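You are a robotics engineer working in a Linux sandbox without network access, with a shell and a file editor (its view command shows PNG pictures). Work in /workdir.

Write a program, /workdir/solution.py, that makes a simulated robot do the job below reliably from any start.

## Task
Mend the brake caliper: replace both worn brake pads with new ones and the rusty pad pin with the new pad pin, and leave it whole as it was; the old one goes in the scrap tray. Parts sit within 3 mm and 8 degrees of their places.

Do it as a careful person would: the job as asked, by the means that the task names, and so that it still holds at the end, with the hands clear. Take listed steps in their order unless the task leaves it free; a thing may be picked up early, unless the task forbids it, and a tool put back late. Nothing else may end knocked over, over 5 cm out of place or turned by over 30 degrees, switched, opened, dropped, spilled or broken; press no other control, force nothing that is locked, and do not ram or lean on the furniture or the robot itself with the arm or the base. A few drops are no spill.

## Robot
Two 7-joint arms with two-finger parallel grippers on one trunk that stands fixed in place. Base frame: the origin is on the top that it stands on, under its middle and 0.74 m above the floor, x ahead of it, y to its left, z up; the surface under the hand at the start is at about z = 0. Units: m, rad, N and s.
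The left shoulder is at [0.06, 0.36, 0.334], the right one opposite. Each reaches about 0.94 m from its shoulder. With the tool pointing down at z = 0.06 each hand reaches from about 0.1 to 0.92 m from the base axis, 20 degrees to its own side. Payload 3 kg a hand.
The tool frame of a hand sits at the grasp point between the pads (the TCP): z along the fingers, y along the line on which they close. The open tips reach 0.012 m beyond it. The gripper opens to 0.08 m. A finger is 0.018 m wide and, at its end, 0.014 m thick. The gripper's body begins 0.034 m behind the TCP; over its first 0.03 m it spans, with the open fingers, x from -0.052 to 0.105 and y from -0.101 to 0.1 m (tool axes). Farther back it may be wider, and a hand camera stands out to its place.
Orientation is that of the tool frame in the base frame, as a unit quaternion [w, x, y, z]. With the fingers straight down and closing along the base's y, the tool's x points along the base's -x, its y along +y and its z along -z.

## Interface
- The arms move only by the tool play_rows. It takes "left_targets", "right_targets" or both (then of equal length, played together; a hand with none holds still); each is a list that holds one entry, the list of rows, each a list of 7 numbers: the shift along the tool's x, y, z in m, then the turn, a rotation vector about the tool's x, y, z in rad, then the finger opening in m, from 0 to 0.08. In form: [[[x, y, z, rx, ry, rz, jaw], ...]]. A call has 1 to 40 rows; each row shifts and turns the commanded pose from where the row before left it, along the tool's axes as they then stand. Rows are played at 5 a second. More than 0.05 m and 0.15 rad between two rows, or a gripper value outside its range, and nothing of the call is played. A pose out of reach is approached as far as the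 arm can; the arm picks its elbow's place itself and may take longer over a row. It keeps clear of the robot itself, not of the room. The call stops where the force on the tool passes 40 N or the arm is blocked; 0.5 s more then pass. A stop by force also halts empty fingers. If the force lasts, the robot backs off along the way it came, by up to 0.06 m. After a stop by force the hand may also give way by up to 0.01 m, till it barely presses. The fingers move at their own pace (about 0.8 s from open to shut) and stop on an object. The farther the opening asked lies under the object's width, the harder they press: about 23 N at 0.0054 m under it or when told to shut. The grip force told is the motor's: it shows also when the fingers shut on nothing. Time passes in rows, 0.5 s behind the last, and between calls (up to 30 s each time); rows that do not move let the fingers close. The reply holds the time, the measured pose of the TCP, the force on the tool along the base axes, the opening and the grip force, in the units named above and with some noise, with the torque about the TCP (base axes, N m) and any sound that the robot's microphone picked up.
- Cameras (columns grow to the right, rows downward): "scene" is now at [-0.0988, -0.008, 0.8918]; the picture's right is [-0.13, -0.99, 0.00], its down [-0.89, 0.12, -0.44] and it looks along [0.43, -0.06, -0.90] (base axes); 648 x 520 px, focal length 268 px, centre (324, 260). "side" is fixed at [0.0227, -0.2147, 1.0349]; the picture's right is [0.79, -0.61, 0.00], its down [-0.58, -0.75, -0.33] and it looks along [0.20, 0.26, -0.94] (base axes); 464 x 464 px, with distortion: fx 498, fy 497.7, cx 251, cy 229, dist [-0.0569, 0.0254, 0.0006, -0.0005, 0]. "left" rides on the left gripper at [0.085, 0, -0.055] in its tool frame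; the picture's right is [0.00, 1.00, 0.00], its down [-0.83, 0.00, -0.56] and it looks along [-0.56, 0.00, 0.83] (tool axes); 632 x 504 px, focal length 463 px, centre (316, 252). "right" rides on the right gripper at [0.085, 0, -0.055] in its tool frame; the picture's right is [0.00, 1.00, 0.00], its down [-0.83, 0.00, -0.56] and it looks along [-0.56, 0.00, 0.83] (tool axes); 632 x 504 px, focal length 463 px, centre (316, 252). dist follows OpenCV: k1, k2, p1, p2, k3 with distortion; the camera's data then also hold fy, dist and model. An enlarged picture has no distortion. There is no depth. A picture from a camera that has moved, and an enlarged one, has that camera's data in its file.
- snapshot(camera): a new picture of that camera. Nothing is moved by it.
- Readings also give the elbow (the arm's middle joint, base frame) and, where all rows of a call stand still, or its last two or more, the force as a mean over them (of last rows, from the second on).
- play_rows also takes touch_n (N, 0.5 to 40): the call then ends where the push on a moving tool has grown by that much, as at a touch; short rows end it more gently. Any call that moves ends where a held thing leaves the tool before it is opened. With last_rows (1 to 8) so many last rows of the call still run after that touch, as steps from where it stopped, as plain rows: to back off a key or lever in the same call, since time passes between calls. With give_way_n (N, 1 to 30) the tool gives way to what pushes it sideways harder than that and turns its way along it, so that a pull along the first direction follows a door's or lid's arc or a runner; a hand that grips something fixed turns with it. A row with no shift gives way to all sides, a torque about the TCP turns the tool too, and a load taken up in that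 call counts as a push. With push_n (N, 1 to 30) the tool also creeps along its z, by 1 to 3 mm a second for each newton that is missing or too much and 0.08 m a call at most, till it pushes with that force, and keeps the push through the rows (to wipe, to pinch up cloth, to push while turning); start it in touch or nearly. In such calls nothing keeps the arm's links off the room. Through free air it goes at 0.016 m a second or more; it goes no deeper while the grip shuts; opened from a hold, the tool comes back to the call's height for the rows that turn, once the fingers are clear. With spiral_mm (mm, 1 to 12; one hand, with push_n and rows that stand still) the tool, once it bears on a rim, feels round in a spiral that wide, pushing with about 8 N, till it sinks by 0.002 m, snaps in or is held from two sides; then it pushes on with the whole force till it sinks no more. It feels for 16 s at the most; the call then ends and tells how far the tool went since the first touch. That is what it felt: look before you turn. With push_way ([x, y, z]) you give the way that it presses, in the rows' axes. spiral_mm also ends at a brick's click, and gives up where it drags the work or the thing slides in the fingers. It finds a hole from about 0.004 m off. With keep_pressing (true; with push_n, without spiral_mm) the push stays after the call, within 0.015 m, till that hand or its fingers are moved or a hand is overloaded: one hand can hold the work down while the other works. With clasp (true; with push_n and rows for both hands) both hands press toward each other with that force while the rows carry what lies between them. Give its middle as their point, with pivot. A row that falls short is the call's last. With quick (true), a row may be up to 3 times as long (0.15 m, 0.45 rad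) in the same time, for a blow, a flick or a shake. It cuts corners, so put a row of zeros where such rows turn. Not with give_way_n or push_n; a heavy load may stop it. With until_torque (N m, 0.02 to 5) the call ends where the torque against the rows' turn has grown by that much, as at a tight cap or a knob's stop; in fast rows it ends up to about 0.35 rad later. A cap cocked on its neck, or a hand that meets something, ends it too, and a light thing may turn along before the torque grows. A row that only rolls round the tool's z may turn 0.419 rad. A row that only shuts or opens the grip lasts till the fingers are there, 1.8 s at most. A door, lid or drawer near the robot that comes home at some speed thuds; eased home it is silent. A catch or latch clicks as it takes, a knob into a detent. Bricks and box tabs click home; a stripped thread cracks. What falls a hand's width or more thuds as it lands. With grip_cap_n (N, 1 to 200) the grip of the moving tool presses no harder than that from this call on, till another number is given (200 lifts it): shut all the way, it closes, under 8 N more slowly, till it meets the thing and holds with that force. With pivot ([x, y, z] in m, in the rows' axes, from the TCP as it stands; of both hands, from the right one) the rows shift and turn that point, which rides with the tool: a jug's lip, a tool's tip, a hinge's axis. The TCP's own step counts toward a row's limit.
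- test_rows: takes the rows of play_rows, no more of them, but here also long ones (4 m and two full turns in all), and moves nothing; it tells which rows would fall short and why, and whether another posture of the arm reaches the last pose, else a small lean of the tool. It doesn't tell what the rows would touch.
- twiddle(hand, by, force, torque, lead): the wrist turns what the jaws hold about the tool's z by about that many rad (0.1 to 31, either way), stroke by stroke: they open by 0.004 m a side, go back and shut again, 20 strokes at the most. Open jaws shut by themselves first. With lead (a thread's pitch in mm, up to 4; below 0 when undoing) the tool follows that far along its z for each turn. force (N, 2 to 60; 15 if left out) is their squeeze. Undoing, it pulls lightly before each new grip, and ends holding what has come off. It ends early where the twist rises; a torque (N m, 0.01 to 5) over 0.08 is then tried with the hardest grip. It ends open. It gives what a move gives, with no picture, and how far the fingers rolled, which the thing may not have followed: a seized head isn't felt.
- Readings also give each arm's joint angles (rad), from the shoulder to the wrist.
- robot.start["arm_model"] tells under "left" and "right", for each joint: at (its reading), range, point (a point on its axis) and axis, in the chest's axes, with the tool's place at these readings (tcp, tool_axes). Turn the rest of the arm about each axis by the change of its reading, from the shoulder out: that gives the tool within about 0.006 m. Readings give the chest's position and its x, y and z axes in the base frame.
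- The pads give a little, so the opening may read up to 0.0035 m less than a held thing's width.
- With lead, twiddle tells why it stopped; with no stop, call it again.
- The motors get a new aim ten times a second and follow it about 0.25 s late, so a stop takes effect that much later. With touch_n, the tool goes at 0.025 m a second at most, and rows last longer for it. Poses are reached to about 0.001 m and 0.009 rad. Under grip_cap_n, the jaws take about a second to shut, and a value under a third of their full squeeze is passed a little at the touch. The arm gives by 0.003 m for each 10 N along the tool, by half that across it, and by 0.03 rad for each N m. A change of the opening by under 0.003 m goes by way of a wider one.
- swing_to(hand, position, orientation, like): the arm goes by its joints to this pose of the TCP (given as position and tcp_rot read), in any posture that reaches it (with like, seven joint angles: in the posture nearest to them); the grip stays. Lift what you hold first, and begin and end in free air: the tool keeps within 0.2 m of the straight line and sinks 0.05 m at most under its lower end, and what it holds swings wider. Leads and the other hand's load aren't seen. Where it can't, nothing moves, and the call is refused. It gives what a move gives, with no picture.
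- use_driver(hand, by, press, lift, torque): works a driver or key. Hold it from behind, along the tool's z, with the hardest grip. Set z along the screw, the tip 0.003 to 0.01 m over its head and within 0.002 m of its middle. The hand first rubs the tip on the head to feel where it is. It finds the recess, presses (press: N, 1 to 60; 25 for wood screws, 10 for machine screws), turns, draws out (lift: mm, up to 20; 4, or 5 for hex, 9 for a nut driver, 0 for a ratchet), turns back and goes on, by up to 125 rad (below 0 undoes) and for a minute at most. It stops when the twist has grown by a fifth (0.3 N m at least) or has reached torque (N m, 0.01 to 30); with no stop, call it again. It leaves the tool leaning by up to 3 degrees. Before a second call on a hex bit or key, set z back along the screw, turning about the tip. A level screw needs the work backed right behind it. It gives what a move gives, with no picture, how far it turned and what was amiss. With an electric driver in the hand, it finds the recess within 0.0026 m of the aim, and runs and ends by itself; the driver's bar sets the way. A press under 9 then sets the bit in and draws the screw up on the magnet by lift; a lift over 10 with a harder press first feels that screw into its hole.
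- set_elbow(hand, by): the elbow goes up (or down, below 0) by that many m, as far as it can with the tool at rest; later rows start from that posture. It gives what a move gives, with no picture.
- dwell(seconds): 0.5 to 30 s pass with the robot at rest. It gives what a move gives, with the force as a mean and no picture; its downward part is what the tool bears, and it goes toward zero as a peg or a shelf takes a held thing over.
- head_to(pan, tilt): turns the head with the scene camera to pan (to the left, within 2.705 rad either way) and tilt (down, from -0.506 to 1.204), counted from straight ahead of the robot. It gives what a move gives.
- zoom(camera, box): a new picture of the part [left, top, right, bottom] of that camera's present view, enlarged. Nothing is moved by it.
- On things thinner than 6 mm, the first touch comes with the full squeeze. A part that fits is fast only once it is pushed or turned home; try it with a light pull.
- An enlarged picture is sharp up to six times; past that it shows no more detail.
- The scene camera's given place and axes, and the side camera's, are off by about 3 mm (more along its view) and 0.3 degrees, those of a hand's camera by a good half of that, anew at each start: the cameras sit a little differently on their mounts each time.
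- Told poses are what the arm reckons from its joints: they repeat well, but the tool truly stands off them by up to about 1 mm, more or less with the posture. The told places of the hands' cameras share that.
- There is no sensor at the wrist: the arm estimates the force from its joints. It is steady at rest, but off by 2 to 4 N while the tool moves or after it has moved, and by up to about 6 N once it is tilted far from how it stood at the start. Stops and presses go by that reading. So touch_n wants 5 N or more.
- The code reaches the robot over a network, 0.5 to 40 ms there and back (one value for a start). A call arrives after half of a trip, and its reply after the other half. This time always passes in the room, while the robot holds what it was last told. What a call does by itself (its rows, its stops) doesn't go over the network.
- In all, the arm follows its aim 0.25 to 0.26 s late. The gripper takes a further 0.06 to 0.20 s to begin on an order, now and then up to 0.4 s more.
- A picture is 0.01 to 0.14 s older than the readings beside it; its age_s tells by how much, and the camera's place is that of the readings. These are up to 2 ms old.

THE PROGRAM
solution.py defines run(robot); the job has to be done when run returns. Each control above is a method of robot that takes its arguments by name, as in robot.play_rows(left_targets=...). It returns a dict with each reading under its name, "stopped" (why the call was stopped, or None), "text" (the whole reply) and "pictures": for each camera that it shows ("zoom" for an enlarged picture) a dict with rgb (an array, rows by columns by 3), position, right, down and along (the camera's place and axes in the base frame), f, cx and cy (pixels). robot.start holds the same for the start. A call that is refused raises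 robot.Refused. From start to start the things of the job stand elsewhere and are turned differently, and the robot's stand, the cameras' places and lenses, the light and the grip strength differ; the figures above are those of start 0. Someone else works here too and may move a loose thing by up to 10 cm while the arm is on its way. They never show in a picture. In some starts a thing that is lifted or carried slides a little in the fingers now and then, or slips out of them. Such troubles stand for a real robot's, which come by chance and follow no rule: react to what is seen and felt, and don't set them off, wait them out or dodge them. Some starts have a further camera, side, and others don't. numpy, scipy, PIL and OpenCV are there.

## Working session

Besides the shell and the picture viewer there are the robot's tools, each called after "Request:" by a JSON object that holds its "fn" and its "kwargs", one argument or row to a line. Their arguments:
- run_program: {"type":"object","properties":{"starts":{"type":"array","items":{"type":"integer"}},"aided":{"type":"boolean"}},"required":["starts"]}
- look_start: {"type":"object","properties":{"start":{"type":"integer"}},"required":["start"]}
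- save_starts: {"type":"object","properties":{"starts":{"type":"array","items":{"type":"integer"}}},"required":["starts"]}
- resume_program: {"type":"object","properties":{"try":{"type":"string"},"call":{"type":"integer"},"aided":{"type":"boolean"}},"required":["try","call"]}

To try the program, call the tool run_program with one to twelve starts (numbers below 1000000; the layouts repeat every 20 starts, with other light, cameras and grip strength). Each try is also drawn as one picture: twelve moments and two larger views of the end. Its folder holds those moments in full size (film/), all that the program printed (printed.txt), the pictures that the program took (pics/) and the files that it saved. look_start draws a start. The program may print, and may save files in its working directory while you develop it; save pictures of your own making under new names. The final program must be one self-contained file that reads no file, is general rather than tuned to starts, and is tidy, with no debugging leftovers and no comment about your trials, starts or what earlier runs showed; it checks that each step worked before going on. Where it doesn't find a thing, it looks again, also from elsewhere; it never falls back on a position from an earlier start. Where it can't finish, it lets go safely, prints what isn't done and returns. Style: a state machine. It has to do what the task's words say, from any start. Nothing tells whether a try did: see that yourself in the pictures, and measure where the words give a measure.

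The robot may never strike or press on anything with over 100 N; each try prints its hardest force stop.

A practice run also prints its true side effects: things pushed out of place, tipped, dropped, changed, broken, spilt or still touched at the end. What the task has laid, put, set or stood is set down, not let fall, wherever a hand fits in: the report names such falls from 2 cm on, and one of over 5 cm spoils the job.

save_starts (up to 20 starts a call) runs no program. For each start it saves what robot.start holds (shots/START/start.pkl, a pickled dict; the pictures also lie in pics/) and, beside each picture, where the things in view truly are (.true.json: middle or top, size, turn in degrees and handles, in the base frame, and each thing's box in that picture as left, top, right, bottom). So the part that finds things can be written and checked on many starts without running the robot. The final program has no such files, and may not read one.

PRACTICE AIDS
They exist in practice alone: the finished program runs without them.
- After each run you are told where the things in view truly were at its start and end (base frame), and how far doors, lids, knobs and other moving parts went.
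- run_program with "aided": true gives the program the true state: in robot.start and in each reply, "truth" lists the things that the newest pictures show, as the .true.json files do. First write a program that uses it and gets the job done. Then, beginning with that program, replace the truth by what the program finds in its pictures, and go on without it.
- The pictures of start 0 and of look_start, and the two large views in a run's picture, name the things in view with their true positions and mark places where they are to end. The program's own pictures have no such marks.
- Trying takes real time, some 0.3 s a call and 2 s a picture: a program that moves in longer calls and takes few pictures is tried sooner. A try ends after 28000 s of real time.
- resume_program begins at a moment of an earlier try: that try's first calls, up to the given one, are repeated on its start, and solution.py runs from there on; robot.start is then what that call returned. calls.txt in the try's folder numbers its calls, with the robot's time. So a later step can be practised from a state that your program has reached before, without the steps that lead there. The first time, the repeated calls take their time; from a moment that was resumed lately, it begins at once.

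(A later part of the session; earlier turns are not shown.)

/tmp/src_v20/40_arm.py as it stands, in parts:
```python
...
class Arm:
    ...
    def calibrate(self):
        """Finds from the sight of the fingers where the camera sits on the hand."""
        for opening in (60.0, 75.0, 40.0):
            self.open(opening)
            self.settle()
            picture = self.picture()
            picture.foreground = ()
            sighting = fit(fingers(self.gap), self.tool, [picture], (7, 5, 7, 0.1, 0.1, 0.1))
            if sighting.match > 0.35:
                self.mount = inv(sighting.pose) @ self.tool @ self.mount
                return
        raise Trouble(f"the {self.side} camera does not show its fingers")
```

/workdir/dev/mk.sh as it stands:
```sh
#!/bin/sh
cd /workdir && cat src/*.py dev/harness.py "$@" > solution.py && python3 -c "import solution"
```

```bash
cd /workdir && cat src/60_plans.py
```

```text
# ------------------------------------------------------------------------------------- planning

MOST_SLANT = 62.0
PIN_STANDOFF = PIN_LENGTH + 5


def shortfall(margin, needed, wanted):
    """From 0 where a margin is as wanted to 1 where it is just as needed; below that infinite."""
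    return max(wanted - margin, 0) / (wanted - needed) if margin >= needed else np.inf


@dataclass
class Route:
    poses: list
    angles: np.ndarray          # of the joints at its beginning
    cost: float
    history: np.ndarray = None  # of the joint angles, until the hand is back from the place of work


@dataclass(eq=False)
class Plan:
    """One way for an arm to do a step."""
    arm: Arm
    tools: list                 # the tool's poses at the place of work
    width: float                # of what is between the fingers
    cost: float
    sidestep: tuple = NO_STEP   # from there to where the hand comes down and rises
    grip: Grip = None
    lifted: Part = None         # the part that is picked up
    laid: list = ()             # the poses that a part takes while it is laid down
    seat: np.ndarray = None     # the pose in the caliper at which a part is let go
    onward: "Plan" = None       # the step after this one, which has to be possible as well
    opening: float = None       # the widest for which there is room
    route: Route = None

    def __post_init__(self):
        span, roll = self.arm.posture(self.tools[-1])
        self.cost += slant(self.tools[-1]) / 15 + 3 * shortfall(180 - abs(roll), 10, 55)
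        self.cost += 8 * shortfall(norm(span), 130, 300) + 3 * shortfall(720 - norm(span), 5, 70)
        self.cost += self.onward.cost if self.onward else 0

    def way_in(self, far, near):
        """The poses from one distance before the place of work to another."""
        return [backed(self.tools[0], length, self.sidestep)
                for length in (far, np.clip(norm(self.sidestep), near, far), near)]

    def visit(self):
        """The poses from the travel height to the place of work and back."""
        return [*self.way_in(np.inf, 0),
                *(backed(self.tools[-1], length, self.sidestep) for length in (0, norm(self.sidestep), np.inf))]

    def resembles(self, other):
        apart = np.abs(self.tools[0] - other.tools[0])
        return self.arm is other.arm and apart[:, :3].max() < 0.2 and apart.max() < 10

    def crowding(self, bench, *checks, slack=0.0):
        """The cost of how near points come to things; a check is points, gaps needed and wanted, and a weight."""
        cost = 0.0
        for points, needed, wanted, weight in checks:
            if cost < np.inf:
                points = np.reshape(points, (-1, 3))
                gap = min(bench.room(points, wanted), self.arm.neighbour.gaps(points, wanted).min())
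                cost += weight * shortfall(gap + slack, needed, wanted)
        return cost

    def hindrance(self, bench, slack=0.0):
        """The cost of tight spots for the hand on its way in and out; infinite where there is no room."""
        lengths = (0, 12, 30, 50, 75, 110, 160, 220, 290)
        tools = [self.tools[-1], *(backed(self.tools[0], length, self.sidestep) for length in lengths)]
        if distance(self.tools[0], self.tools[-1]) > 5:
            tools += [backed(self.tools[-1], length) for length in lengths[2::2]]
        tools = np.array(tools)
        for spare, risk in ((12, 0.0), (6, 1.5)):
            self.opening = min(self.width + spare, 80.0)
            cost = risk + self.crowding(bench, (place(tools, finger_skin(self.opening)), 0.1, 1, 0.5), slack=slack)
            if cost < np.inf:
                break
        if self.laid and cost < np.inf:
            swept = place(np.array(self.laid), self.arm.load.model.skin)
            swept[..., 2] = np.maximum(swept[..., 2], swept[..., 2].min() + 8)
            cost += self.crowding(bench, (swept[:-1], 2.5, 5, 2), (swept[-1], -10, 5, 8))
        if cost < np.inf:
            cost += self.crowding(bench, (place(tools, HAND_BONES), ARM_RADIUS, ARM_RADIUS + 10, 1),
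                                  (place(tools, HAND_SKIN), 4, 20, 4), slack=2 * slack)
        if self.lifted and cost < np.inf:
            swept = place(tools[2:] @ inv(self.grip.pose), self.lifted.model.skin).reshape(-1, 3)
            cost += 3 * shortfall(bench.room(swept, 1, self.lifted), -4, -1)
        return cost + (self.onward.hindrance(bench, slack) if self.onward and cost < np.inf else 0)

    def strain(self, bench, route):
        """The cost of how the whole arm moves on a route and at the place of work."""
        linkage, tools = self.arm.linkage, np.array(route.poses[2:-2])
        if self.crowding(bench, (place(tools, finger_skin(80)), 30, 31, 1), (place(tools, HAND_SKIN), 10, 11, 1)) > 2:
            return np.inf
        route.history = linkage.follow(route.angles, route.poses + self.visit())
        if route.history is None:
            return np.inf
        history = route.history[min(3, len(route.history) - 1):]
        leeway, twist = np.abs(history[:, None] - linkage.limits).min(), abs(history[-1, 2])
        bones = [linkage.bones(angles) for angles in history]
        return (4 * shortfall(leeway, 0, 0.1) + 2 * max(twist - 0.7, 0)
                + self.crowding(bench, (bones, ARM_RADIUS, ARM_RADIUS + 30, 4)))

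    def rehearse(self, bench, outsets=None):
        """Chooses the best route from one of the outsets, and gives its cost."""
        visit = self.visit()
        routes = [Route([start, *self.arm.route(start, visit[0], height)], angles, cost + height / 1000)
                  for start, angles, cost in outsets or self.arm.outsets() for height in (TRAVEL_HEIGHT, 400, 500)]
        cost, self.route = next(cheapest(routes, lambda route: self.strain(bench, route)), (np.inf, None))
        if self.onward and self.route:
            cost += self.onward.rehearse(bench, [(visit[-1], self.route.history[-1], 0.0)])
        return cost


def cheapest(plans, *surcharges):
    """The plans with their whole costs, cheapest first. A surcharge is worked out only when it may matter."""
    queue = [(plan.cost, number, 0, plan) for number, plan in enumerate(plans)]
    heapq.heapify(queue)
    while queue and queue[0][0] < np.inf:
        cost, number, paid, plan = heapq.heappop(queue)
        if paid == len(surcharges):
            yield cost, plan
        else:
            heapq.heappush(queue, (cost + surcharges[paid](plan), number, paid + 1, plan))


def sidesteps(tool):
    """Steps by which a leaning hand may come in under something, with their costs."""
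    yield NO_STEP, 0.0
    if slant(tool) > 10:
        back = -unit(tool[:3, 2] * (1, 1, 0))
        yield 30 * back + 30 * UP, 0.5
        yield 70 * back + 25 * UP, 1.0


def lookouts(arm, eye, target, rolls):
    """Plans to hold the camera at the eye, with the target in the free upper part of its picture."""
    camera = shift(*eye) @ turn(*tipped(-UP, np.subtract(target, eye))) @ DOWN
    for roll in rolls:
        tool = camera @ turn(z=roll) @ turn(x=-15 if arm.load else -4) @ inv(arm.mount)
        yield Plan(arm, [tool], 80.0, norm(rotation_between(arm.aim, tool)) / 90)


def vantages(spot):
    """Eyes and spots on the table to look at, in ever wider rings around a spot."""
    for aside, outward in (([(0, 0)], 0), (circle(150, 4), 0.4), (circle(240, 6), 1)):
        for offset in aside:
            eye = np.clip(spot[:2] + offset, (150, -380), (440, 380))
            yield np.append(eye, 480), np.append(spot[:2] + np.multiply(offset, outward), 0)


def fittings(arm, bench, part, grip, held):
    """Plans to bring a part that is held so to a free seat in the caliper."""
    if not grip.proper:
        return
    if part.model is PIN:
        choices = [(PIN_SEAT @ turn(x=roll), (PIN_STANDOFF, 1.5), 0.0) for roll in (0, -20, 20)]
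        held = squared(held)
    else:
        choices = [(seat @ shift(z=height), (0,), height / 4)
                   for seat in bench.free_seats(part) for height in (0, 6, 12)]
    for seat, stations, cost in choices:
        tools = [bench.caliper.pose @ seat @ shift(x) @ inv(held) for x in stations]
        if slant(tools[0]) < MOST_SLANT:
            yield Plan(arm, tools, grip.width, cost, seat=seat)


def cost_to_reach_into(arm, bench, tray):
    plans = [Plan(arm, [spot @ shift(z=20) @ turn(z=yaw) @ DOWN], TAB_WIDTH, 0.0)
             for spot, _ in tray_spots(tray, PAD) for yaw in range(0, 360, 45)]
    return np.mean(sorted(min(plan.cost + plan.hindrance(bench), 10) for plan in plans)[:8])


def usable(grips, bench, part):
    """The grips for which there is room right at the part."""
    grips = np.array([grip for grip in grips if grip and slant(part.pose @ grip.pose) < MOST_SLANT])
    for points, needed in ((lambda grip: finger_skin(min(grip.width + 6, 80)), 0.1), (lambda _: HAND_SKIN[::3], 4)):
        if len(grips):
            grips = grips[bench.room([place(part.pose @ grip.pose, points(grip)) for grip in grips], 5) > needed]
    return grips


def pickings(arms, bench, part, grips):
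    """Plans to pick a part up; those from which it gets to its place easily cost less."""
    depth = bench.depth_in_bore(part.pose) if part.model is PIN else 0
    guided = depth > 0 or part.model is PAD and part.pose[2, 2] > 0.95
    scrapping = {arm: cost_to_reach_into(arm, bench, bench.tray) for arm in arms if not part.seats}
    for grip, arm in itertools.product(usable(grips, bench, part), arms):
        tool = part.pose @ grip.pose
        tools = [tool, shift(*bench.caliper.pose[:3, 0] * depth) @ tool]
        if part.seats:
            sequels = [(plan, 0.0) for plan in fittings(arm, bench, part, grip, inv(grip.pose))]
            sequels.append((None, 5.0 if can_be_righted(grip, inv(grip.pose)) else 12.0))
        else:
            sequels = [(None, scrapping[arm])]
        steps = [(NO_STEP, 0.0)] if guided else sidesteps(tool)
        for (step, detour), (onward, delay) in itertools.product(steps, sequels):
            yield Plan(arm, tools, grip.width, grip.cost + detour + delay, step, grip, None if guided else part,
                       onward=onward)


def hinging(load, pitch, lean, press):
    """Poses of tool and pad while the pad, with its foot pressed on the ground, hinges in the fingers to a lean."""
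    hinge = place(load.pose, [PAD_HINGE])[0]
    tools, poses = [], []
    for angle in np.linspace(0, lean - pitch - lean_in_hand(load.pose), 7):
        held = shift(*hinge) @ turn(y=angle) @ shift(*-hinge) @ load.pose
        pose = DOWN @ turn(y=pitch) @ held
        poses.append(PAD.resting(shift(*-place(pose, [(0, 0, -PAD_FOOT)])[0]) @ pose, -press))
        tools.append(poses[-1] @ inv(held))
    return tools, poses


def lean_in_hand(held):
    """How far the foot of a held pad has swung toward the camera."""
    return np.degrees(np.arctan2(-held[0, 2], -held[2, 2]))


def can_be_righted(grip, held):
    return grip.hinges and 20 < abs(lean_in_hand(held)) < 66


def ways_to_right(load):
    """Ways to stand a held pad on the ground near the origin and lean it over, until it is in line with the hand."""
    lean = lean_in_hand(load.pose)
    for most in (42, 36):
        pitch = np.clip(-lean, -most, most)
        tools, poses = hinging(load, pitch, pitch, 1.5)
        yield tools, poses + poses[-1:], abs(lean + pitch) / 5


def toppled(model, pose):
    """The pose in which a part ends that is let go while it leans on its lowest point."""
    axis, corners = pose[:3, 0], place(pose, model.corners)
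    aim = UP * axis[2] if model is PAD else unit(axis * (1, 1, 0)) + UP * np.radians(PIN_SLOPE)
    lowest = corners[corners[:, 2].argmin()]
    return model.resting(shift(*lowest) @ turn(*tipped(axis, aim)) @ shift(*-lowest) @ pose, 0)


def ways_to_lay(load, grip):
    """Ways to lay a held part flat near the origin: the poses of the tool and of the part, and a cost."""
    for side, pitch in itertools.product(SIDES, (20, 12, 0)):
        if grip.hinges and 10 < pitch + side * lean_in_hand(load.pose) < 70:
            tools, poses = hinging(load, side * pitch, side * 76, 0.7)
            yield tools, [*poses, toppled(PAD, poses[-1])], (20 - pitch) / 10 + (side < 0)
    axis = (DOWN @ load.pose)[:3, 0]
    for aim in [axis * (1, 1, 0)] if load.model is PIN else [UP, -UP]:
        levelling = tipped(axis, aim)
        for angle in {min(norm(levelling), limit) for limit in (0, 15, 30, 45) if norm(levelling) - limit < 65}:
            for roll in (0, -20, 20) if load.model is PIN else (0,):
                pose = load.model.resting(turn(*unit(levelling) * angle) @ DOWN @ load.pose @ turn(x=roll), 0.3)
                yield [pose @ inv(load.pose)], [pose, toppled(load.model, pose)], (norm(levelling) - angle) / 8


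def layings(arm, grip, ways, spots):
    """Plans for these ways of setting the held part down, at each spot (a pose and a cost) and turned every way."""
    for (tools, poses, cost), (spot, remoteness), yaw in itertools.product(ways, spots, range(0, 360, 30)):
        frame = spot @ turn(z=yaw) @ shift(*-place(poses[-1], [arm.load.model.middle])[0, :2])
        yield Plan(arm, frame @ tools, grip.width, cost + remoteness + (yaw % 90 > 0), laid=list(frame @ poses))


def prospect(arms, bench, part, pose):
    """How much harder than usual it would be to go on with a part that lies so."""
    part.pose = pose
    plans = pickings(arms, bench, part, [grip for grip in GRIPS[part.model] if grip.proper and grip.cost < 1.5])
    cost, _ = next(cheapest(plans, lambda plan: plan.hindrance(bench)), (np.inf, None))
    part.pose = None
    return np.clip(cost - (10 if part.model is PAD else 6), 0, 6)


def tray_spots(tray, model):
    """Spots in the tray; those that leave the most room for the other parts cost least."""
    best = (34, 0) if model is PIN else (24, 38)
    for x, y in itertools.product((-best[0], 0, best[0]), (-38, 0, 38)):
        yield tray.pose @ shift(x, y, TRAY_FLOOR), norm(np.abs((x, y)) - best) / 15
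```

```bash
cd /workdir && cat src/70_job.py
```

```text
# -------------------------------------------------------------------------------------- the job

class State(Enum):
    SURVEY = auto()         # calibrate the cameras and look over the bench
    TAKE_STOCK = auto()     # see which way the caliper faces and where the parts sit
    CHOOSE = auto()         # decide what is to be done next
    SEARCH = auto()         # look for a missing thing from several sides
    APPROACH = auto()       # bring a hand over the part and look at it closely
    GRASP = auto()
    DRAW_OUT = auto()       # take the part clear and see how it sits in the fingers
    SCRAP = auto()
    FIT_PAD = auto()
    FIT_PIN = auto()
    RIGHT_PAD = auto()      # turn a pad upright in the fingers, with its foot on the table
    SET_ASIDE = auto()      # lay a part on the table to take it anew
    INSPECT = auto()        # look over the finished work
    GIVE_UP = auto()
    LEAVE = auto()
    END = auto()


OVERVIEW_EYE, BENCH_MIDDLE = np.array([330.0, 0.0, 700.0]), np.array([350.0, 0.0, 0.0])
BENCH_BACK = np.array([(500.0, y, 0.0) for y in (0, -220, 220)])
HOVER = 60.0
SKEWS = (-36, -18, 18, 36)
MOST_SETBACKS = 12
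MOST_STATES = 400
MOST_TESTS = 60
HINGE_GRIP, PAD_PUSH, PIN_PUSH, MOST_PULL = 6.0, 14.0, 26.0, 30.0   # N
PROBES = ((0, 0), (0, -2), (0, 2), (1.8, 0), (-1.8, 0))     # where the pin's tip feels for the bore, in turn


class Job:
    """The state machine. Each state is the method of its name, which gives the next state."""

    def __init__(self, robot):
        self.arms = [Arm(robot, "right"), Arm(robot, "left")]
        self.bench = Bench()
        self.part = self.bench.parts[0]
        self.plan = None                    # of the latest pick
        self.attempt, self.failures = None, []      # the latest plan, and those that came to grief
        self.probes = itertools.cycle(PROBES)
        self.overview = None
        self.missing, self.last_seen = None, {}
        self.stock_taken = self.inspected = False

    def run(self):
        state = State.SURVEY
        for count in itertools.count():
            if (count > MOST_STATES or self.part.setbacks > MOST_SETBACKS) and state is not State.LEAVE:
                state = State.GIVE_UP
            try:
                state = getattr(self, state.name.lower())()
            except Trouble as trouble:
                state = self.after_trouble(state, trouble)
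            if state is State.END:
                return

    def after_trouble(self, state, trouble):
        print(f"{state.name}, {self.part.name}: {trouble}")
        self.part.setbacks += 1
        if isinstance(trouble, Slipped):
            self.last_seen[self.part] = self.arm.tool[:3, 3]
        elif self.attempt:
            self.failures += [self.attempt] * (4 if isinstance(trouble, Blocked) else 1)
        if state is State.GIVE_UP:
            return State.LEAVE
        return State.DRAW_OUT if self.arm.load else State.CHOOSE

    # Helpers of the states

    def best_plan(self, plans, *surcharges):
        """The cheapest of the plans that has room and is in reach. Its arm takes over; the other is parked."""
        self.attempt = None
        self.arm.withdraw()
        at_work = self.arm
        ranking = cheapest(plans, lambda plan: (plan.arm is not at_work) + 1.5 * sum(map(plan.resembles, self.failures)),
                           lambda plan: plan.hindrance(self.bench), lambda plan: plan.rehearse(self.bench), *surcharges)
        for _, plan in itertools.islice(ranking, MOST_TESTS):
            if plan.arm is not self.arm:
                self.arm.park()
                self.arm = plan.arm
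            if self.arm.parked or plan.route.angles is READY_ANGLES:
                self.arm.swing(READY_ANGLES)
            plan.rehearse(self.bench, self.arm.outsets()[:1])
            if plan.route and self.arm.reaches(plan.route.poses + plan.visit()):
                self.attempt = plan
                return plan
        raise NoRoom("no hand has room for it")

    def go_in(self, plan, short=0.0):
        """Brings the hand to this far before the plan's first pose."""
        self.arm.move(*plan.route.poses, pace=FAST)
        self.arm.exit = plan.way_in(np.inf, 0)[1] if any(plan.sidestep) else None
        self.arm.move(*plan.way_in(np.inf, short))
        self.arm.settle()

    def look_from(self, eye, target, rolls=range(0, 360, 30)):
        arms = [self.arm] if self.arm.load else self.arms
        plan = self.best_plan(plan for arm in arms for plan in lookouts(arm, eye, target, rolls))
        if not self.arm.load:
            self.arm.opening = 80.0
        self.go_in(plan)

    def look_over(self, fixture):
        """Looks down on a fixture and finds it anew, as it may have been moved."""
        away = unit((fixture.middle - self.bench.caliper.middle) * (1, 1, 0))
        self.look_from(fixture.middle * (1, 1, 0) + 30 * away + (0, 0, 400), fixture.middle)
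        return self.bench.hunt_fixture(fixture, self.arm, fixture.middle, 110)

    def confirm(self, thing, doubt):
        return self.bench.confirm(thing, self.arm.picture(thing.middle, thing.model.radius + 12), doubt)

    def miss(self, thing):
        """Leads to the search for a thing that is not where it was."""
        if thing.pose is not None:
            self.last_seen[thing] = thing.middle
        if thing in self.bench.parts:
            thing.pose = None
        self.missing = thing
        return State.SEARCH

    def find_part(self, part, spot):
        """Looks for a part around a spot. What looks like it has to do so from a second side as well."""
        bench, first_eye = self.bench, (self.arm.tool @ self.arm.mount)[:3, 3]
        sightings = bench.hunt_part(part, self.arm, spot, flat=True)
        if not sightings or sightings[0].weight < SURE_MATCH[part.model] + 0.12:
            sightings += bench.hunt_part(part, self.arm, spot, flat=False)
        for pose in distinct((each.pose for each in sorted(sightings, key=lambda each: -each.merit)), 10, 2):
            middle, corners = place(pose, [part.model.middle])[0], place(pose, part.model.corners)
            eyes = [eye - 70 * UP for eye, _ in vantages(middle) if norm(eye - first_eye) > 90]
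            eye = min(eyes, key=lambda eye: bench.hidden_share(corners, eye) + norm(eye - middle) / 500)
            self.look_from(eye, middle)
            sighting = bench.examine(part, self.arm, pose)
            if sighting:
                bench.note(part, sighting.pose)
                return True
        return False

    def see_load(self):
        """Sees how the part sits in the fingers now."""
        arm, load = self.arm, self.arm.load
        picture = arm.picture(place(arm.tool, [load.middle])[0], load.model.radius + 8, past_load=False)
        sightings = [fit(load.model, arm.tool @ load.pose, picture, doubt)
                     for doubt in HELD_DOUBTS[load.model] + (() if self.plan.grip.cost < 4 else (GUESS_DOUBT,))]
        best = max(sighting.weight for sighting in sightings)
        sighting = next(sighting for sighting in sightings if sighting.weight > best - 0.02)
        if sighting.weight < LEAST_MATCH[load.model]:
            return False
        load.pose = inv(arm.tool) @ sighting.pose
        return True

    def plan_to_fit(self):
        """The plan to fit the held part; None if the grip does not allow it."""
        if self.failures and self.failures[-1] is self.attempt:
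            self.look_over(self.bench.caliper)
        with contextlib.suppress(NoRoom):
            return self.best_plan(fittings(self.arm, self.bench, self.part, self.plan.grip, self.arm.load.pose))
        return None

    def check_place(self, fixture, doubt):
        """Looks whether the part has stayed where it was put."""
        if not self.look_over(fixture):
            return self.miss(fixture)
        return State.CHOOSE if self.confirm(self.part, doubt) else self.miss(self.part)

    def let_go(self, plan, pose):
        """Opens the fingers; the part is expected to come to rest in that pose."""
        self.bench.note(self.part, pose)
        self.arm.open(plan.opening)

    def set_down(self, plan):
        """From over its spot: sets the part on the ground, and lets a pad hinge over as planned."""
        arm = self.arm
        arm.move(backed(plan.tools[0], 35))
        self.see_load()
        lowest = (place(pose, arm.load.model.corners)[:, 2].min() for pose in (plan.laid[0], plan.tools[0] @ arm.load.pose))
        if abs(np.subtract(*lowest)) > 2.5:
            raise Trouble("it has slid in the fingers")
        if arm.feel(plan.tools[0]) and distance(arm.tool, plan.tools[0]) > 15:
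            raise Trouble("something is in the way where it was to lie")
        if len(plan.tools) > 1:
            arm.squeeze(HINGE_GRIP)
            arm.move(*plan.tools[1:], pace=GENTLE)

    def lay_down(self, plan):
        self.set_down(plan)
        self.let_go(plan, plan.laid[-1])
        self.arm.withdraw()

    def table_spots(self):
        spots = self.bench.bare_spots(self.overview)
        costs = [norm((spot - self.bench.caliper.middle)[:2]) / 100 + abs(spot[1]) / 100 for spot in spots]
        return [(shift(*spots[index]), costs[index]) for index in np.argsort(costs)[:40]]

    # The states

    def survey(self):
        for arm in self.arms:
            arm.calibrate()
            if arm is not self.arm:
                arm.park()
        self.look_from(OVERVIEW_EYE, BENCH_MIDDLE, rolls=(90, 270))
        self.overview = self.arm.picture()
        for fixture in self.bench.fixtures:
            self.bench.hunt_fixture(fixture, self.arm, BENCH_MIDDLE, 330)
        for obstacle, spot in itertools.product(self.bench.obstacles, BENCH_BACK):
            if obstacle.pose is None:
                self.look_from(OVERVIEW_EYE + spot * (0, 0.5, 0), spot, rolls=(90, 270))
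                self.bench.hunt_fixture(obstacle, self.arm, spot, 330)
        return State.CHOOSE

    def take_stock(self):
        caliper, rusty_pin = self.bench.caliper, self.bench.parts[0]
        aside = np.append(circle(20, 7)[self.part.setbacks % 7] * self.part.setbacks, 240)
        self.look_from(caliper.middle + aside, caliper.middle)
        picture = self.arm.picture(caliper.middle, CALIPER.radius)
        if not self.bench.confirm(caliper, picture, STANDING_DOUBT):
            return self.miss(caliper)
        poses = [caliper.pose, caliper.pose @ turn(z=180)]
        matches = [self.bench.sighting(rusty_pin, pose @ PIN_SEAT, picture, (2, 1, 1, 1, 1, 1)).match for pose in poses]
        if max(matches) < 1.3 * min(matches):
            raise Trouble("it is not clear on which side its head is")
        caliper.pose = poses[np.argmax(matches)]
        for part in self.bench.parts:
            part.pose = part.source.pose @ part.berth
        self.stock_taken = True
        return State.CHOOSE

    def choose(self):
        if self.overview is None:
            return State.SURVEY
        for fixture in self.bench.fixtures:
            if fixture.pose is None:
                return self.miss(fixture)
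        if not self.stock_taken:
            return State.TAKE_STOCK
        if self.arm.load:
            if not self.part.seats:
                return State.SCRAP
            return State.FIT_PIN if self.part.model is PIN else State.FIT_PAD
        for part in self.bench.parts:
            if not self.bench.is_done(part):
                self.part, self.inspected = part, False
                return self.miss(part) if part.pose is None else State.APPROACH
        return State.LEAVE if self.inspected else State.INSPECT

    def search(self):
        thing, bench = self.missing, self.bench
        if thing in bench.parts:
            for fixture in (bench.holder, bench.tray):
                if not self.look_over(fixture):
                    return self.miss(fixture)
        for eye, spot in vantages(self.last_seen.get(thing, BENCH_MIDDLE)):
            with contextlib.suppress(NoRoom):
                self.look_from(eye, spot)
                if self.find_part(thing, spot) if thing in bench.parts else bench.hunt_fixture(thing, self.arm, spot, 170):
                    return State.CHOOSE
        print(f"SEARCH: {thing.name} is nowhere to be seen")
        return State.GIVE_UP

    def approach(self):
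        part, bearer = self.part, self.bench.bearer(self.part)
        part.pose = self.bench.grounded(part)
        grips = GRIPS[part.model]
        grips = grips + [skewed(grip, part, angle) for grip in grips for angle in SKEWS if part in self.last_seen]
        try:
            self.plan = self.best_plan(pickings(self.arms, self.bench, part, grips))
        except NoRoom:
            self.miss(part)
            raise
        self.arm.opening = max(self.plan.opening, 36.0)
        self.go_in(self.plan, HOVER)
        if bearer in (self.bench.caliper, self.bench.holder) and not self.confirm(bearer, STANDING_DOUBT):
            return self.miss(bearer)
        hidden = part.model is PIN and self.bench.depth_in_bore(part.pose) > 0
        if not hidden and not self.confirm(part, SEATED_DOUBT if bearer is part.source else LOOSE_DOUBT):
            return self.miss(part)
        part.pose = self.bench.grounded(part)
        planned, tool = self.plan.tools[0], part.pose @ self.plan.grip.pose
        self.plan.tools = [tool]
        if distance(planned, tool) > 8 or self.plan.hindrance(self.bench, slack=1.0) == np.inf:
            raise Trouble("it does not lie as it seemed to")
        return State.GRASP

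    def grasp(self):
        arm, part, grip = self.arm, self.part, self.plan.grip
        tool = self.plan.tools[0]
        arm.opening = self.plan.opening
        arm.move(*self.plan.way_in(HOVER - 5, 30))
        if arm.feel(tool) and distance(arm.tool, tool) > 2.5:
            self.miss(part)
            raise Trouble("the fingers met something on their way to it")
        arm.squeeze()
        if not (grip.width - 3.5 if grip.proper else 2) < arm.gap < grip.width + 2:
            arm.open(self.plan.opening)
            self.miss(part)
            raise Trouble("the fingers did not close on it as they should")
        turned = grip.square and arm.gap < grip.square.width + 1
        held = inv(grip.square.pose) if turned else inv(arm.tool) @ part.pose
        arm.load, part.pose = Thing(part.name, part.model, squared(held) if part.model is PIN else held), None
        return State.DRAW_OUT

    def draw_out(self):
        arm = self.arm
        depth = self.bench.depth_in_bore(arm.tool @ arm.load.pose) if self.part.model is PIN else 0
        if depth > 0:
            clear = shift(*self.bench.caliper.pose[:3, 0] * (depth + 8)) @ arm.aim
        else:
            clear = backed(arm.aim, 40) if arm.exit is None else arm.exit
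        start = arm.aim
        arm.squeeze()
        if arm.feel(clear, pace=GENTLE, force=MOST_PULL):
            arm.move(start, pace=GENTLE)
            self.let_go(self.plan, arm.tool @ arm.load.pose)
            raise Blocked("it does not come free")
        arm.withdraw()
        arm.settle()
        self.see_load()
        return State.CHOOSE

    def scrap(self):
        arm, tray, grip = self.arm, self.bench.tray, self.plan.grip
        try:
            plan = self.best_plan(layings(arm, grip, ways_to_lay(arm.load, grip), tray_spots(tray, self.part.model)))
        except NoRoom:
            return State.SET_ASIDE
        self.go_in(plan, 100)
        sighting = self.bench.sighting(tray, tray.pose, [arm.picture()], STANDING_DOUBT)
        if sighting.in_view > 0.15 and (sighting.match < 0.3 or distance(sighting.pose, tray.pose) > 8):
            self.look_over(tray)
            raise Trouble("the scrap tray is not where it was")
        self.lay_down(plan)
        return self.check_place(tray, (12, 8, 8, 10, 20, 10))

    def fit_pad(self):
        arm, part, caliper = self.arm, self.part, self.bench.caliper
        awry = can_be_righted(self.plan.grip, arm.load.pose)
        plan = self.plan_to_fit() if self.plan.onward or not awry else None
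        if plan is None:
            return State.RIGHT_PAD if awry else State.SET_ASIDE
        self.go_in(plan, 75)
        self.confirm(caliper, STANDING_DOUBT)
        if not self.see_load():
            raise Trouble("it is not seen clearly in the fingers")

        def tool(inward, height):
            return caliper.pose @ plan.seat @ shift(-inward, 0, height - plan.seat[2, 3]) @ inv(arm.load.pose)

        # The foot enters well clear of the housing's edge, then moves out so that the lining passes the disc.
        arm.move(tool(2, 70), tool(2, 58), pace=GENTLE)
        arm.settle()
        arm.feel(tool(2, 54), tool(2, 31), tool(-0.6, 29), tool(-0.6, 22), tool(0, 16), tool(0, plan.seat[2, 3] - 1),
                 force=PAD_PUSH)
        if distance(arm.tool, tool(0, 0)) > 14:
            raise Trouble("it caught on its way into the caliper")
        self.let_go(plan, tool(0, 0.5) @ arm.load.pose)
        arm.move(backed(arm.aim, 20), pace=GENTLE)
        return self.check_place(caliper, SEATED_DOUBT)

    def fit_pin(self):
        arm, caliper = self.arm, self.bench.caliper
        plan = self.plan_to_fit()
        if plan is None:
            return State.SET_ASIDE
        probe = np.array(next(self.probes))

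        def tool(outward, aside=probe):
            return caliper.pose @ shift(outward, *aside) @ plan.seat @ inv(squared(arm.load.pose))

        self.go_in(plan, 80)
        arm.move(backed(plan.tools[-1], 50))
        arm.settle()
        self.confirm(caliper, STANDING_DOUBT)
        arm.move(backed(tool(PIN_STANDOFF + 8), 40), tool(PIN_STANDOFF + 8))
        arm.settle()
        if not self.see_load():
            raise Trouble("it is not seen clearly in the fingers")
        arm.move(tool(PIN_STANDOFF + 4), tool(PIN_STANDOFF), pace=GENTLE)
        arm.settle()
        if arm.feel(tool(PIN_STANDOFF - 2), tool(PIN_LENGTH - 6), pace=CREEPING, force=10):
            raise Trouble("its tip missed the bore")
        if arm.feel(tool(18, probe / 2), force=15) or arm.feel(tool(10, probe / 2), pace=CREEPING, force=15):
            raise Trouble("it caught on its way through the pads")
        arm.feel(tool(-4, probe / 2), pace=CREEPING, force=PIN_PUSH)
        self.let_go(plan, arm.tool @ arm.load.pose)
        arm.move(backed(arm.aim, 15), pace=GENTLE)
        return self.check_place(caliper, SEATED_DOUBT)

    def right_pad(self):
        arm = self.arm
        self.part.setbacks += 1
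        plan = self.best_plan(layings(arm, self.plan.grip, ways_to_right(arm.load), self.table_spots()))
        self.go_in(plan, 35)
        self.set_down(plan)
        arm.squeeze()
        arm.load.pose = inv(plan.tools[-1]) @ plan.laid[-1]
        return State.DRAW_OUT

    def set_aside(self):
        arm, grip = self.arm, self.plan.grip
        self.part.setbacks += 1
        plan = self.best_plan(layings(arm, grip, ways_to_lay(arm.load, grip), self.table_spots()),
                              lambda plan: prospect(self.arms, self.bench, self.part, plan.laid[-1]))
        self.go_in(plan, 35)
        self.lay_down(plan)
        return self.miss(self.part)

    def inspect(self):
        self.inspected = True
        for fixture, doubt in ((self.bench.caliper, SEATED_DOUBT), (self.bench.tray, LOOSE_DOUBT)):
            if not self.look_over(fixture):
                return self.miss(fixture)
            for part in self.bench.riders(fixture):
                if not self.confirm(part, doubt):
                    return self.miss(part)
        return State.CHOOSE

    def give_up(self):
        arm = self.arm
        with contextlib.suppress(Trouble):
            if arm.load:
                self.set_aside()
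        if arm.load:
            arm.feel(shift(z=-arm.aim[2, 3]) @ arm.aim, pace=GENTLE)
            arm.open(self.plan.opening)
        return State.LEAVE

    def leave(self):
        try:
            self.arm.park()
        except Trouble as trouble:
            print(f"The hand could not be parked: {trouble}")
        undone = [f"{part.name} is not in {'its seat' if part.seats else 'the scrap tray'}"
                  for part in self.bench.parts if not self.bench.is_done(part)]
        print("Not done: " + "; ".join(undone) + "." if undone else
              "Done: the new pads and the new pin are in the caliper, the old ones in the scrap tray.")
        return State.END


def run(robot):
    Job(robot).run()
```

```bash
cd /workdir && sed -i 's/self.tool, \[picture\], (7, 5, 7/self.tool, picture, (7, 5, 7/' src/40_arm.py && cat dev/harness.py && cat dev/x_drop.py && cat dev/lg.sh && dev/mk.sh
```

```text
# ======================= development harness =======================
import pickle, time, traceback, builtins
np.set_printoptions(precision=1, suppress=True, linewidth=220)
_LOG=[]; _PICS=[]; _FITS=[]; _ST={'t':0,'truth':None,'calls':0}
_NAMES={id(v):k for k,v in dict(PAD=PAD,PIN=PIN,CALIPER=CALIPER,HOLDER=HOLDER,TRAY=TRAY,LEAFLET=LEAFLET,RACK=RACK).items()}
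def _log(*a): _LOG.append(' '.join(str(x) for x in a))
def print(*a): _log('!!',*a); builtins.print(*a)
def _six(a,b): return np.r_[(inv(a)@b)[:3,3],rotation_between(a,b)]
_picture=Arm.picture
def _pic(self,*a,**k):
    p=_picture(self,*a,**k); p.index=len(_PICS)
    job=_ST['job']
    _PICS.append(dict(jpg=cv2.imencode('.png',p.rgb,[cv2.IMWRITE_PNG_COMPRESSION,1])[1],f=p.focal,cx=p.centre[0]+.5,cy=p.centre[1]+.5,pose=p.pose,tool=self.tool,gap=self.gap,side=self.side,tag=_ST.get('state'),truth=_ST['truth'],
        load=self.load and (_NAMES[id(self.load.model)],self.load.pose),bench=[None if t.pose is None else t.pose.copy() for t in job.bench.things]))
    return p
Arm.picture=_pic
_fit=fit
def fit(model,pose,picture,doubt,hiders=()):
    s=_fit(model,pose,picture,doubt,hiders); pictures=[picture]
    _FITS.append((_NAMES.get(id(model),'fingers'),[p.index for p in pictures],pose,s.pose,s.match,s.in_view,s.weight,doubt))
    return s
def _true(part):
    t=_ST['truth'] or []; t=t if isinstance(t,list) else t.get('things',[])
    k=[w for w in ('rusty','worn','new pad','new pin') if w in part.name][0]; k={'new pad':'new brake','new pin':'new pad pin'}.get(k,k)
    return ' true '+str([[round(1000*c) for c in x['centre']] for x in t if k in x['name']])
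def _wrap(cls,name,label):
    f=getattr(cls,name)
    def g(self,*a,**k):
        n=len(_FITS); t=time.process_time(); r=f(self,*a,**k)
        fs=[x for x in _FITS[n:] if (r and x[3] is r[0].pose if name=='hunt_part' else x[1]==_FITS[-1][1])]
        if fs:
            b=max(fs,key=lambda x:x[6]); _log('   ',name,label(self,a),b[0],'->',bool(r),f'w {b[6]:.2f} m {b[4]:.2f} v {b[5]:.2f} pic',b[1],'d',_six(b[2],b[3]),'at',b[3][:3,3],f'cpu {time.process_time()-t:.1f}')
        else: _log('   ',name,label(self,a),'->',bool(r))
        return r
    setattr(cls,name,g)
for _n in ('confirm','hunt_fixture','hunt_part'):
    if hasattr(Bench,_n): _wrap(Bench,_n,lambda s,a:a[0].name)
_wrap(Job,'find_part',lambda s,a:a[0].name+_true(a[0])); _wrap(Job,'see_load',lambda s,a:str(_six(DOWN,s.arm.load.pose))); _wrap(Arm,'calibrate',lambda s,a:s.side)
_best=Job.best_plan
def _bp(self,plans,*sur):
    t=time.process_time(); n=_ST.get('tests',0)
    try: p=_best(self,plans,*sur)
    except NoRoom: _log('    no plan; tests',_ST.get('tests',0)-n,f'cpu {time.process_time()-t:.1f}'); raise
    T=p.tools[-1]; _log('    plan',p.arm.side,f'cost {p.cost:.1f}+{p.hindrance(self.bench):.1f} at',T[:3,3],f'head {heading(T):.0f} slant {slant(T):.0f} roll {p.arm.posture(T)[1]:.0f} strain {p.strain(self.bench,p.route):.1f} route {p.route.cost:.1f} step {norm(p.sidestep):.0f}','grip',p.grip and (p.grip.width,p.grip.cost,p.grip.proper),'onward',bool(p.onward),'tests',_ST.get('tests',0)-n,f'cpu {time.process_time()-t:.1f}')
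    return p
Job.best_plan=_bp
def _state(name):
    f=getattr(Job,name)
    def g(self):
        _ST['state']=name
        if name!='choose': _log(f"[{_ST['t']:.0f}s call {_ST['calls']}]",name.upper(),self.part.name)
        return f(self)
    setattr(Job,name,g)
for _s in State:
    if _s is not State.END: _state(_s.name.lower())
class _Robot:
    def __init__(s,r):
        s.r=r; s.start=dict(r.start); s.Refused=r.Refused; s.start['pictures']=dict(s.start.get('pictures') or {})
        for h in ('left','right'):
            if h not in s.start['pictures']: s.start['pictures'][h]=r.snapshot(camera=h)['pictures'][h]
    def __getattr__(s,n):
        f=getattr(s.r,n)
        def g(**k):
            _ST['calls']+=1
            if n=='play_rows' and _INJECT:
                r=_inject(s,k)
                if r is not None: return r
            r=f(**k)
            if r.get('truth'): _ST['truth']=r['truth']
            if n=='test_rows':
                _ST['tests']=_ST.get('tests',0)+1
                if 'fall short' in r['text']: _log('       x',r['text'][:170].replace('\n',' '))
            if n=='swing_to':
                d=np.array(r[k['hand']+'_joint angles'])-k['like']
                if np.abs(d).max()>0.25 or r['stopped']: _log('       swing',k['hand'],k['like'][0],'off',d,r['stopped'])
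            if n=='play_rows':
                _ST['t']=r['t']; h='left' if 'left_targets' in k else 'right'
                x=[l for l in r['text'].split('\n') if not l.startswith(('t:','left_','right_','chest','head','right joints','left joints','stops so far'))]
                F=np.array(r[h+'_contact_force'])
                if x or norm(F)>6.5 or 'touch_n' in k or ('grip_cap_n' in k and _ST.get('state') not in ('draw_out','survey')):
                    _log('      ',h[0],r['t'],{a:b for a,b in k.items() if 'targets' not in a},'p',np.array(r[h+'_position'])*1000,'F',F,'gap',round(r[h+'_finger_gap']*1000,1),r[h+'_grasp_force'],[y[:150] if 'as much as' not in y else 'TOUCH' for y in x])
            return r
        return g
_INJECT=None
def run(robot):
    job=_ST['job']=Job(_Robot(robot))
    if '_prepare' in globals(): _prepare(job,robot)
    try: job.run()
    except Exception: print(traceback.format_exc())
    open('log.txt','w').write('\n'.join(_LOG)+'\n'); pickle.dump((_PICS,_FITS),open('log.pkl','wb'))
# drops injected for stress tests
_INJECT=True
_DR={}
def _prepare(job,robot):
    seed=int(robot.start['pictures']['left']['rgb'].astype(np.int64).sum())//20000+int(1e4*robot.start['left_position'][0])
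    rng=np.random.default_rng(seed)
    for k in rng.choice(6,_NDROPS,replace=False,p=_PROB):
        _DR[job.bench.parts[k]]=dict(at=rng.uniform(25,130) if rng.random()<.5 else rng.uniform(130,600),done=0.0)
def _inject(s,k):
    job=_ST['job']; d=_DR.get(job.part)
    if not d or not job.arm.load or 'touch_n' in k or 'grip_cap_n' in k: return None
    key=[a for a in k if 'targets' in a][0]; rows=k[key][0]
    for i,row in enumerate(rows):
        d['done']+=1000*norm(row[:3])
        if d['done']>d['at']:
            del _DR[job.part]
            s.r.play_rows(**{key:[rows[:i+1]]})
            s.r.play_rows(**{key:[[[0]*6+[min(job.arm.gap/1000+.005,.08)]]]})
            r=s.r.play_rows(**{key:[[[0]*7]]})
            _log('   DROP at',np.array(r[key[:-8]+'_position'])*1000,r[key[:-8]+'_finger_gap'])
            return r
_NDROPS=3; _PROB=np.array([2,1,1,2,2,2])/10
#!/bin/sh
# lg.sh run 'from-pattern' nlines
sed -n "/$2/,\$p" /workdir/runs/$1/log.txt | head -${3:-40} | sed -e 's/np.float64//g; s/the holder of the new parts //; s/the caliper //; s/the scrap tray //; s/way \[0. 0. 1.\] //; s/grip None onward False //; s/  */ /g; s/\[ /[/g; s/{.grip_cap_n.: 200.0}/G/; s/-> //; s/ cpu 0\.[01]$//' | cut -c1-${4:-200}
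```

```bash
cd /workdir && grep -n "\[arm.picture\|\[picture\|\[self.arm.picture" src/*.py; sed -i 's/tray.pose, \[arm.picture()\], STANDING_DOUBT/tray.pose, arm.picture(), STANDING_DOUBT/' src/70_job.py; grep -n "fit(fingers" src/40_arm.py; dev/mk.sh; python3 -m pyflakes solution.py 2>&1 | head
```

```text
src/30_vision.py:63:    moved = np.stack([picture.pixels(place(pose @ nudge(six), points)) - pixels for six in 0.01 * np.eye(6)], 1)
src/50_bench.py:144:        marks = marks[picture.shows(marks, self.others(part))]
src/70_job.py:332:        sighting = self.bench.sighting(tray, tray.pose, [arm.picture()], STANDING_DOUBT)
283:            sighting = fit(fingers(self.gap), self.tool, picture, (7, 5, 7, 0.1, 0.1, 0.1))
python3.13: No module named pyflakes
```

Request:
{"fn": "run_program", "kwargs": {
  "starts": [1],
  "aided": true
}}

```text
start 1: the program ran to its end; ended at 373 s after 300 calls; force stops 0; side effects: none; picture: runs/029_start1/film.png
truly, at the start (base frame, m): new brake pad middle [0.185, -0.202, 0.044], turned -71.0 degrees; new brake pad middle [0.169, -0.154, 0.044], turned -71.0 degrees; new pad pin middle [0.118, -0.199, 0.027], turned 54.0 degrees; worn brake pad middle [0.283, -0.097, 0.168], turned -105.0 degrees; worn brake pad middle [0.287, -0.083, 0.168], turned 75.0 degrees; rusty pad pin middle [0.283, -0.096, 0.181], turned -105.0 degrees; scrap tray top [0.319, 0.064, 0.004], turned -88.0 degrees; brake leaflet middle [0.566, -0.204, 0.133], turned -102.0 degrees; scrap tray middle [0.319, 0.064, 0.015], turned -88.0 degrees
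truly, at the end (base frame, m): new brake pad middle [0.287, -0.084, 0.168], turned 75.0 degrees; new brake pad middle [0.284, -0.097, 0.168], turned -105.0 degrees; new pad pin middle [0.283, -0.096, 0.181], turned -25.0 degrees; worn brake pad middle [0.283, 0.039, 0.009], turned 91.0 degrees; worn brake pad middle [0.357, 0.042, 0.009], turned 92.0 degrees; rusty pad pin middle [0.318, 0.096, 0.009], turned -30.0 degrees; scrap tray top [0.319, 0.064, 0.004], turned -88.0 degrees
GRASP, the new pin: the fingers did not close on it as they should
Done: the new pads and the new pin are in the caliper, the old ones in the scrap tray.
```

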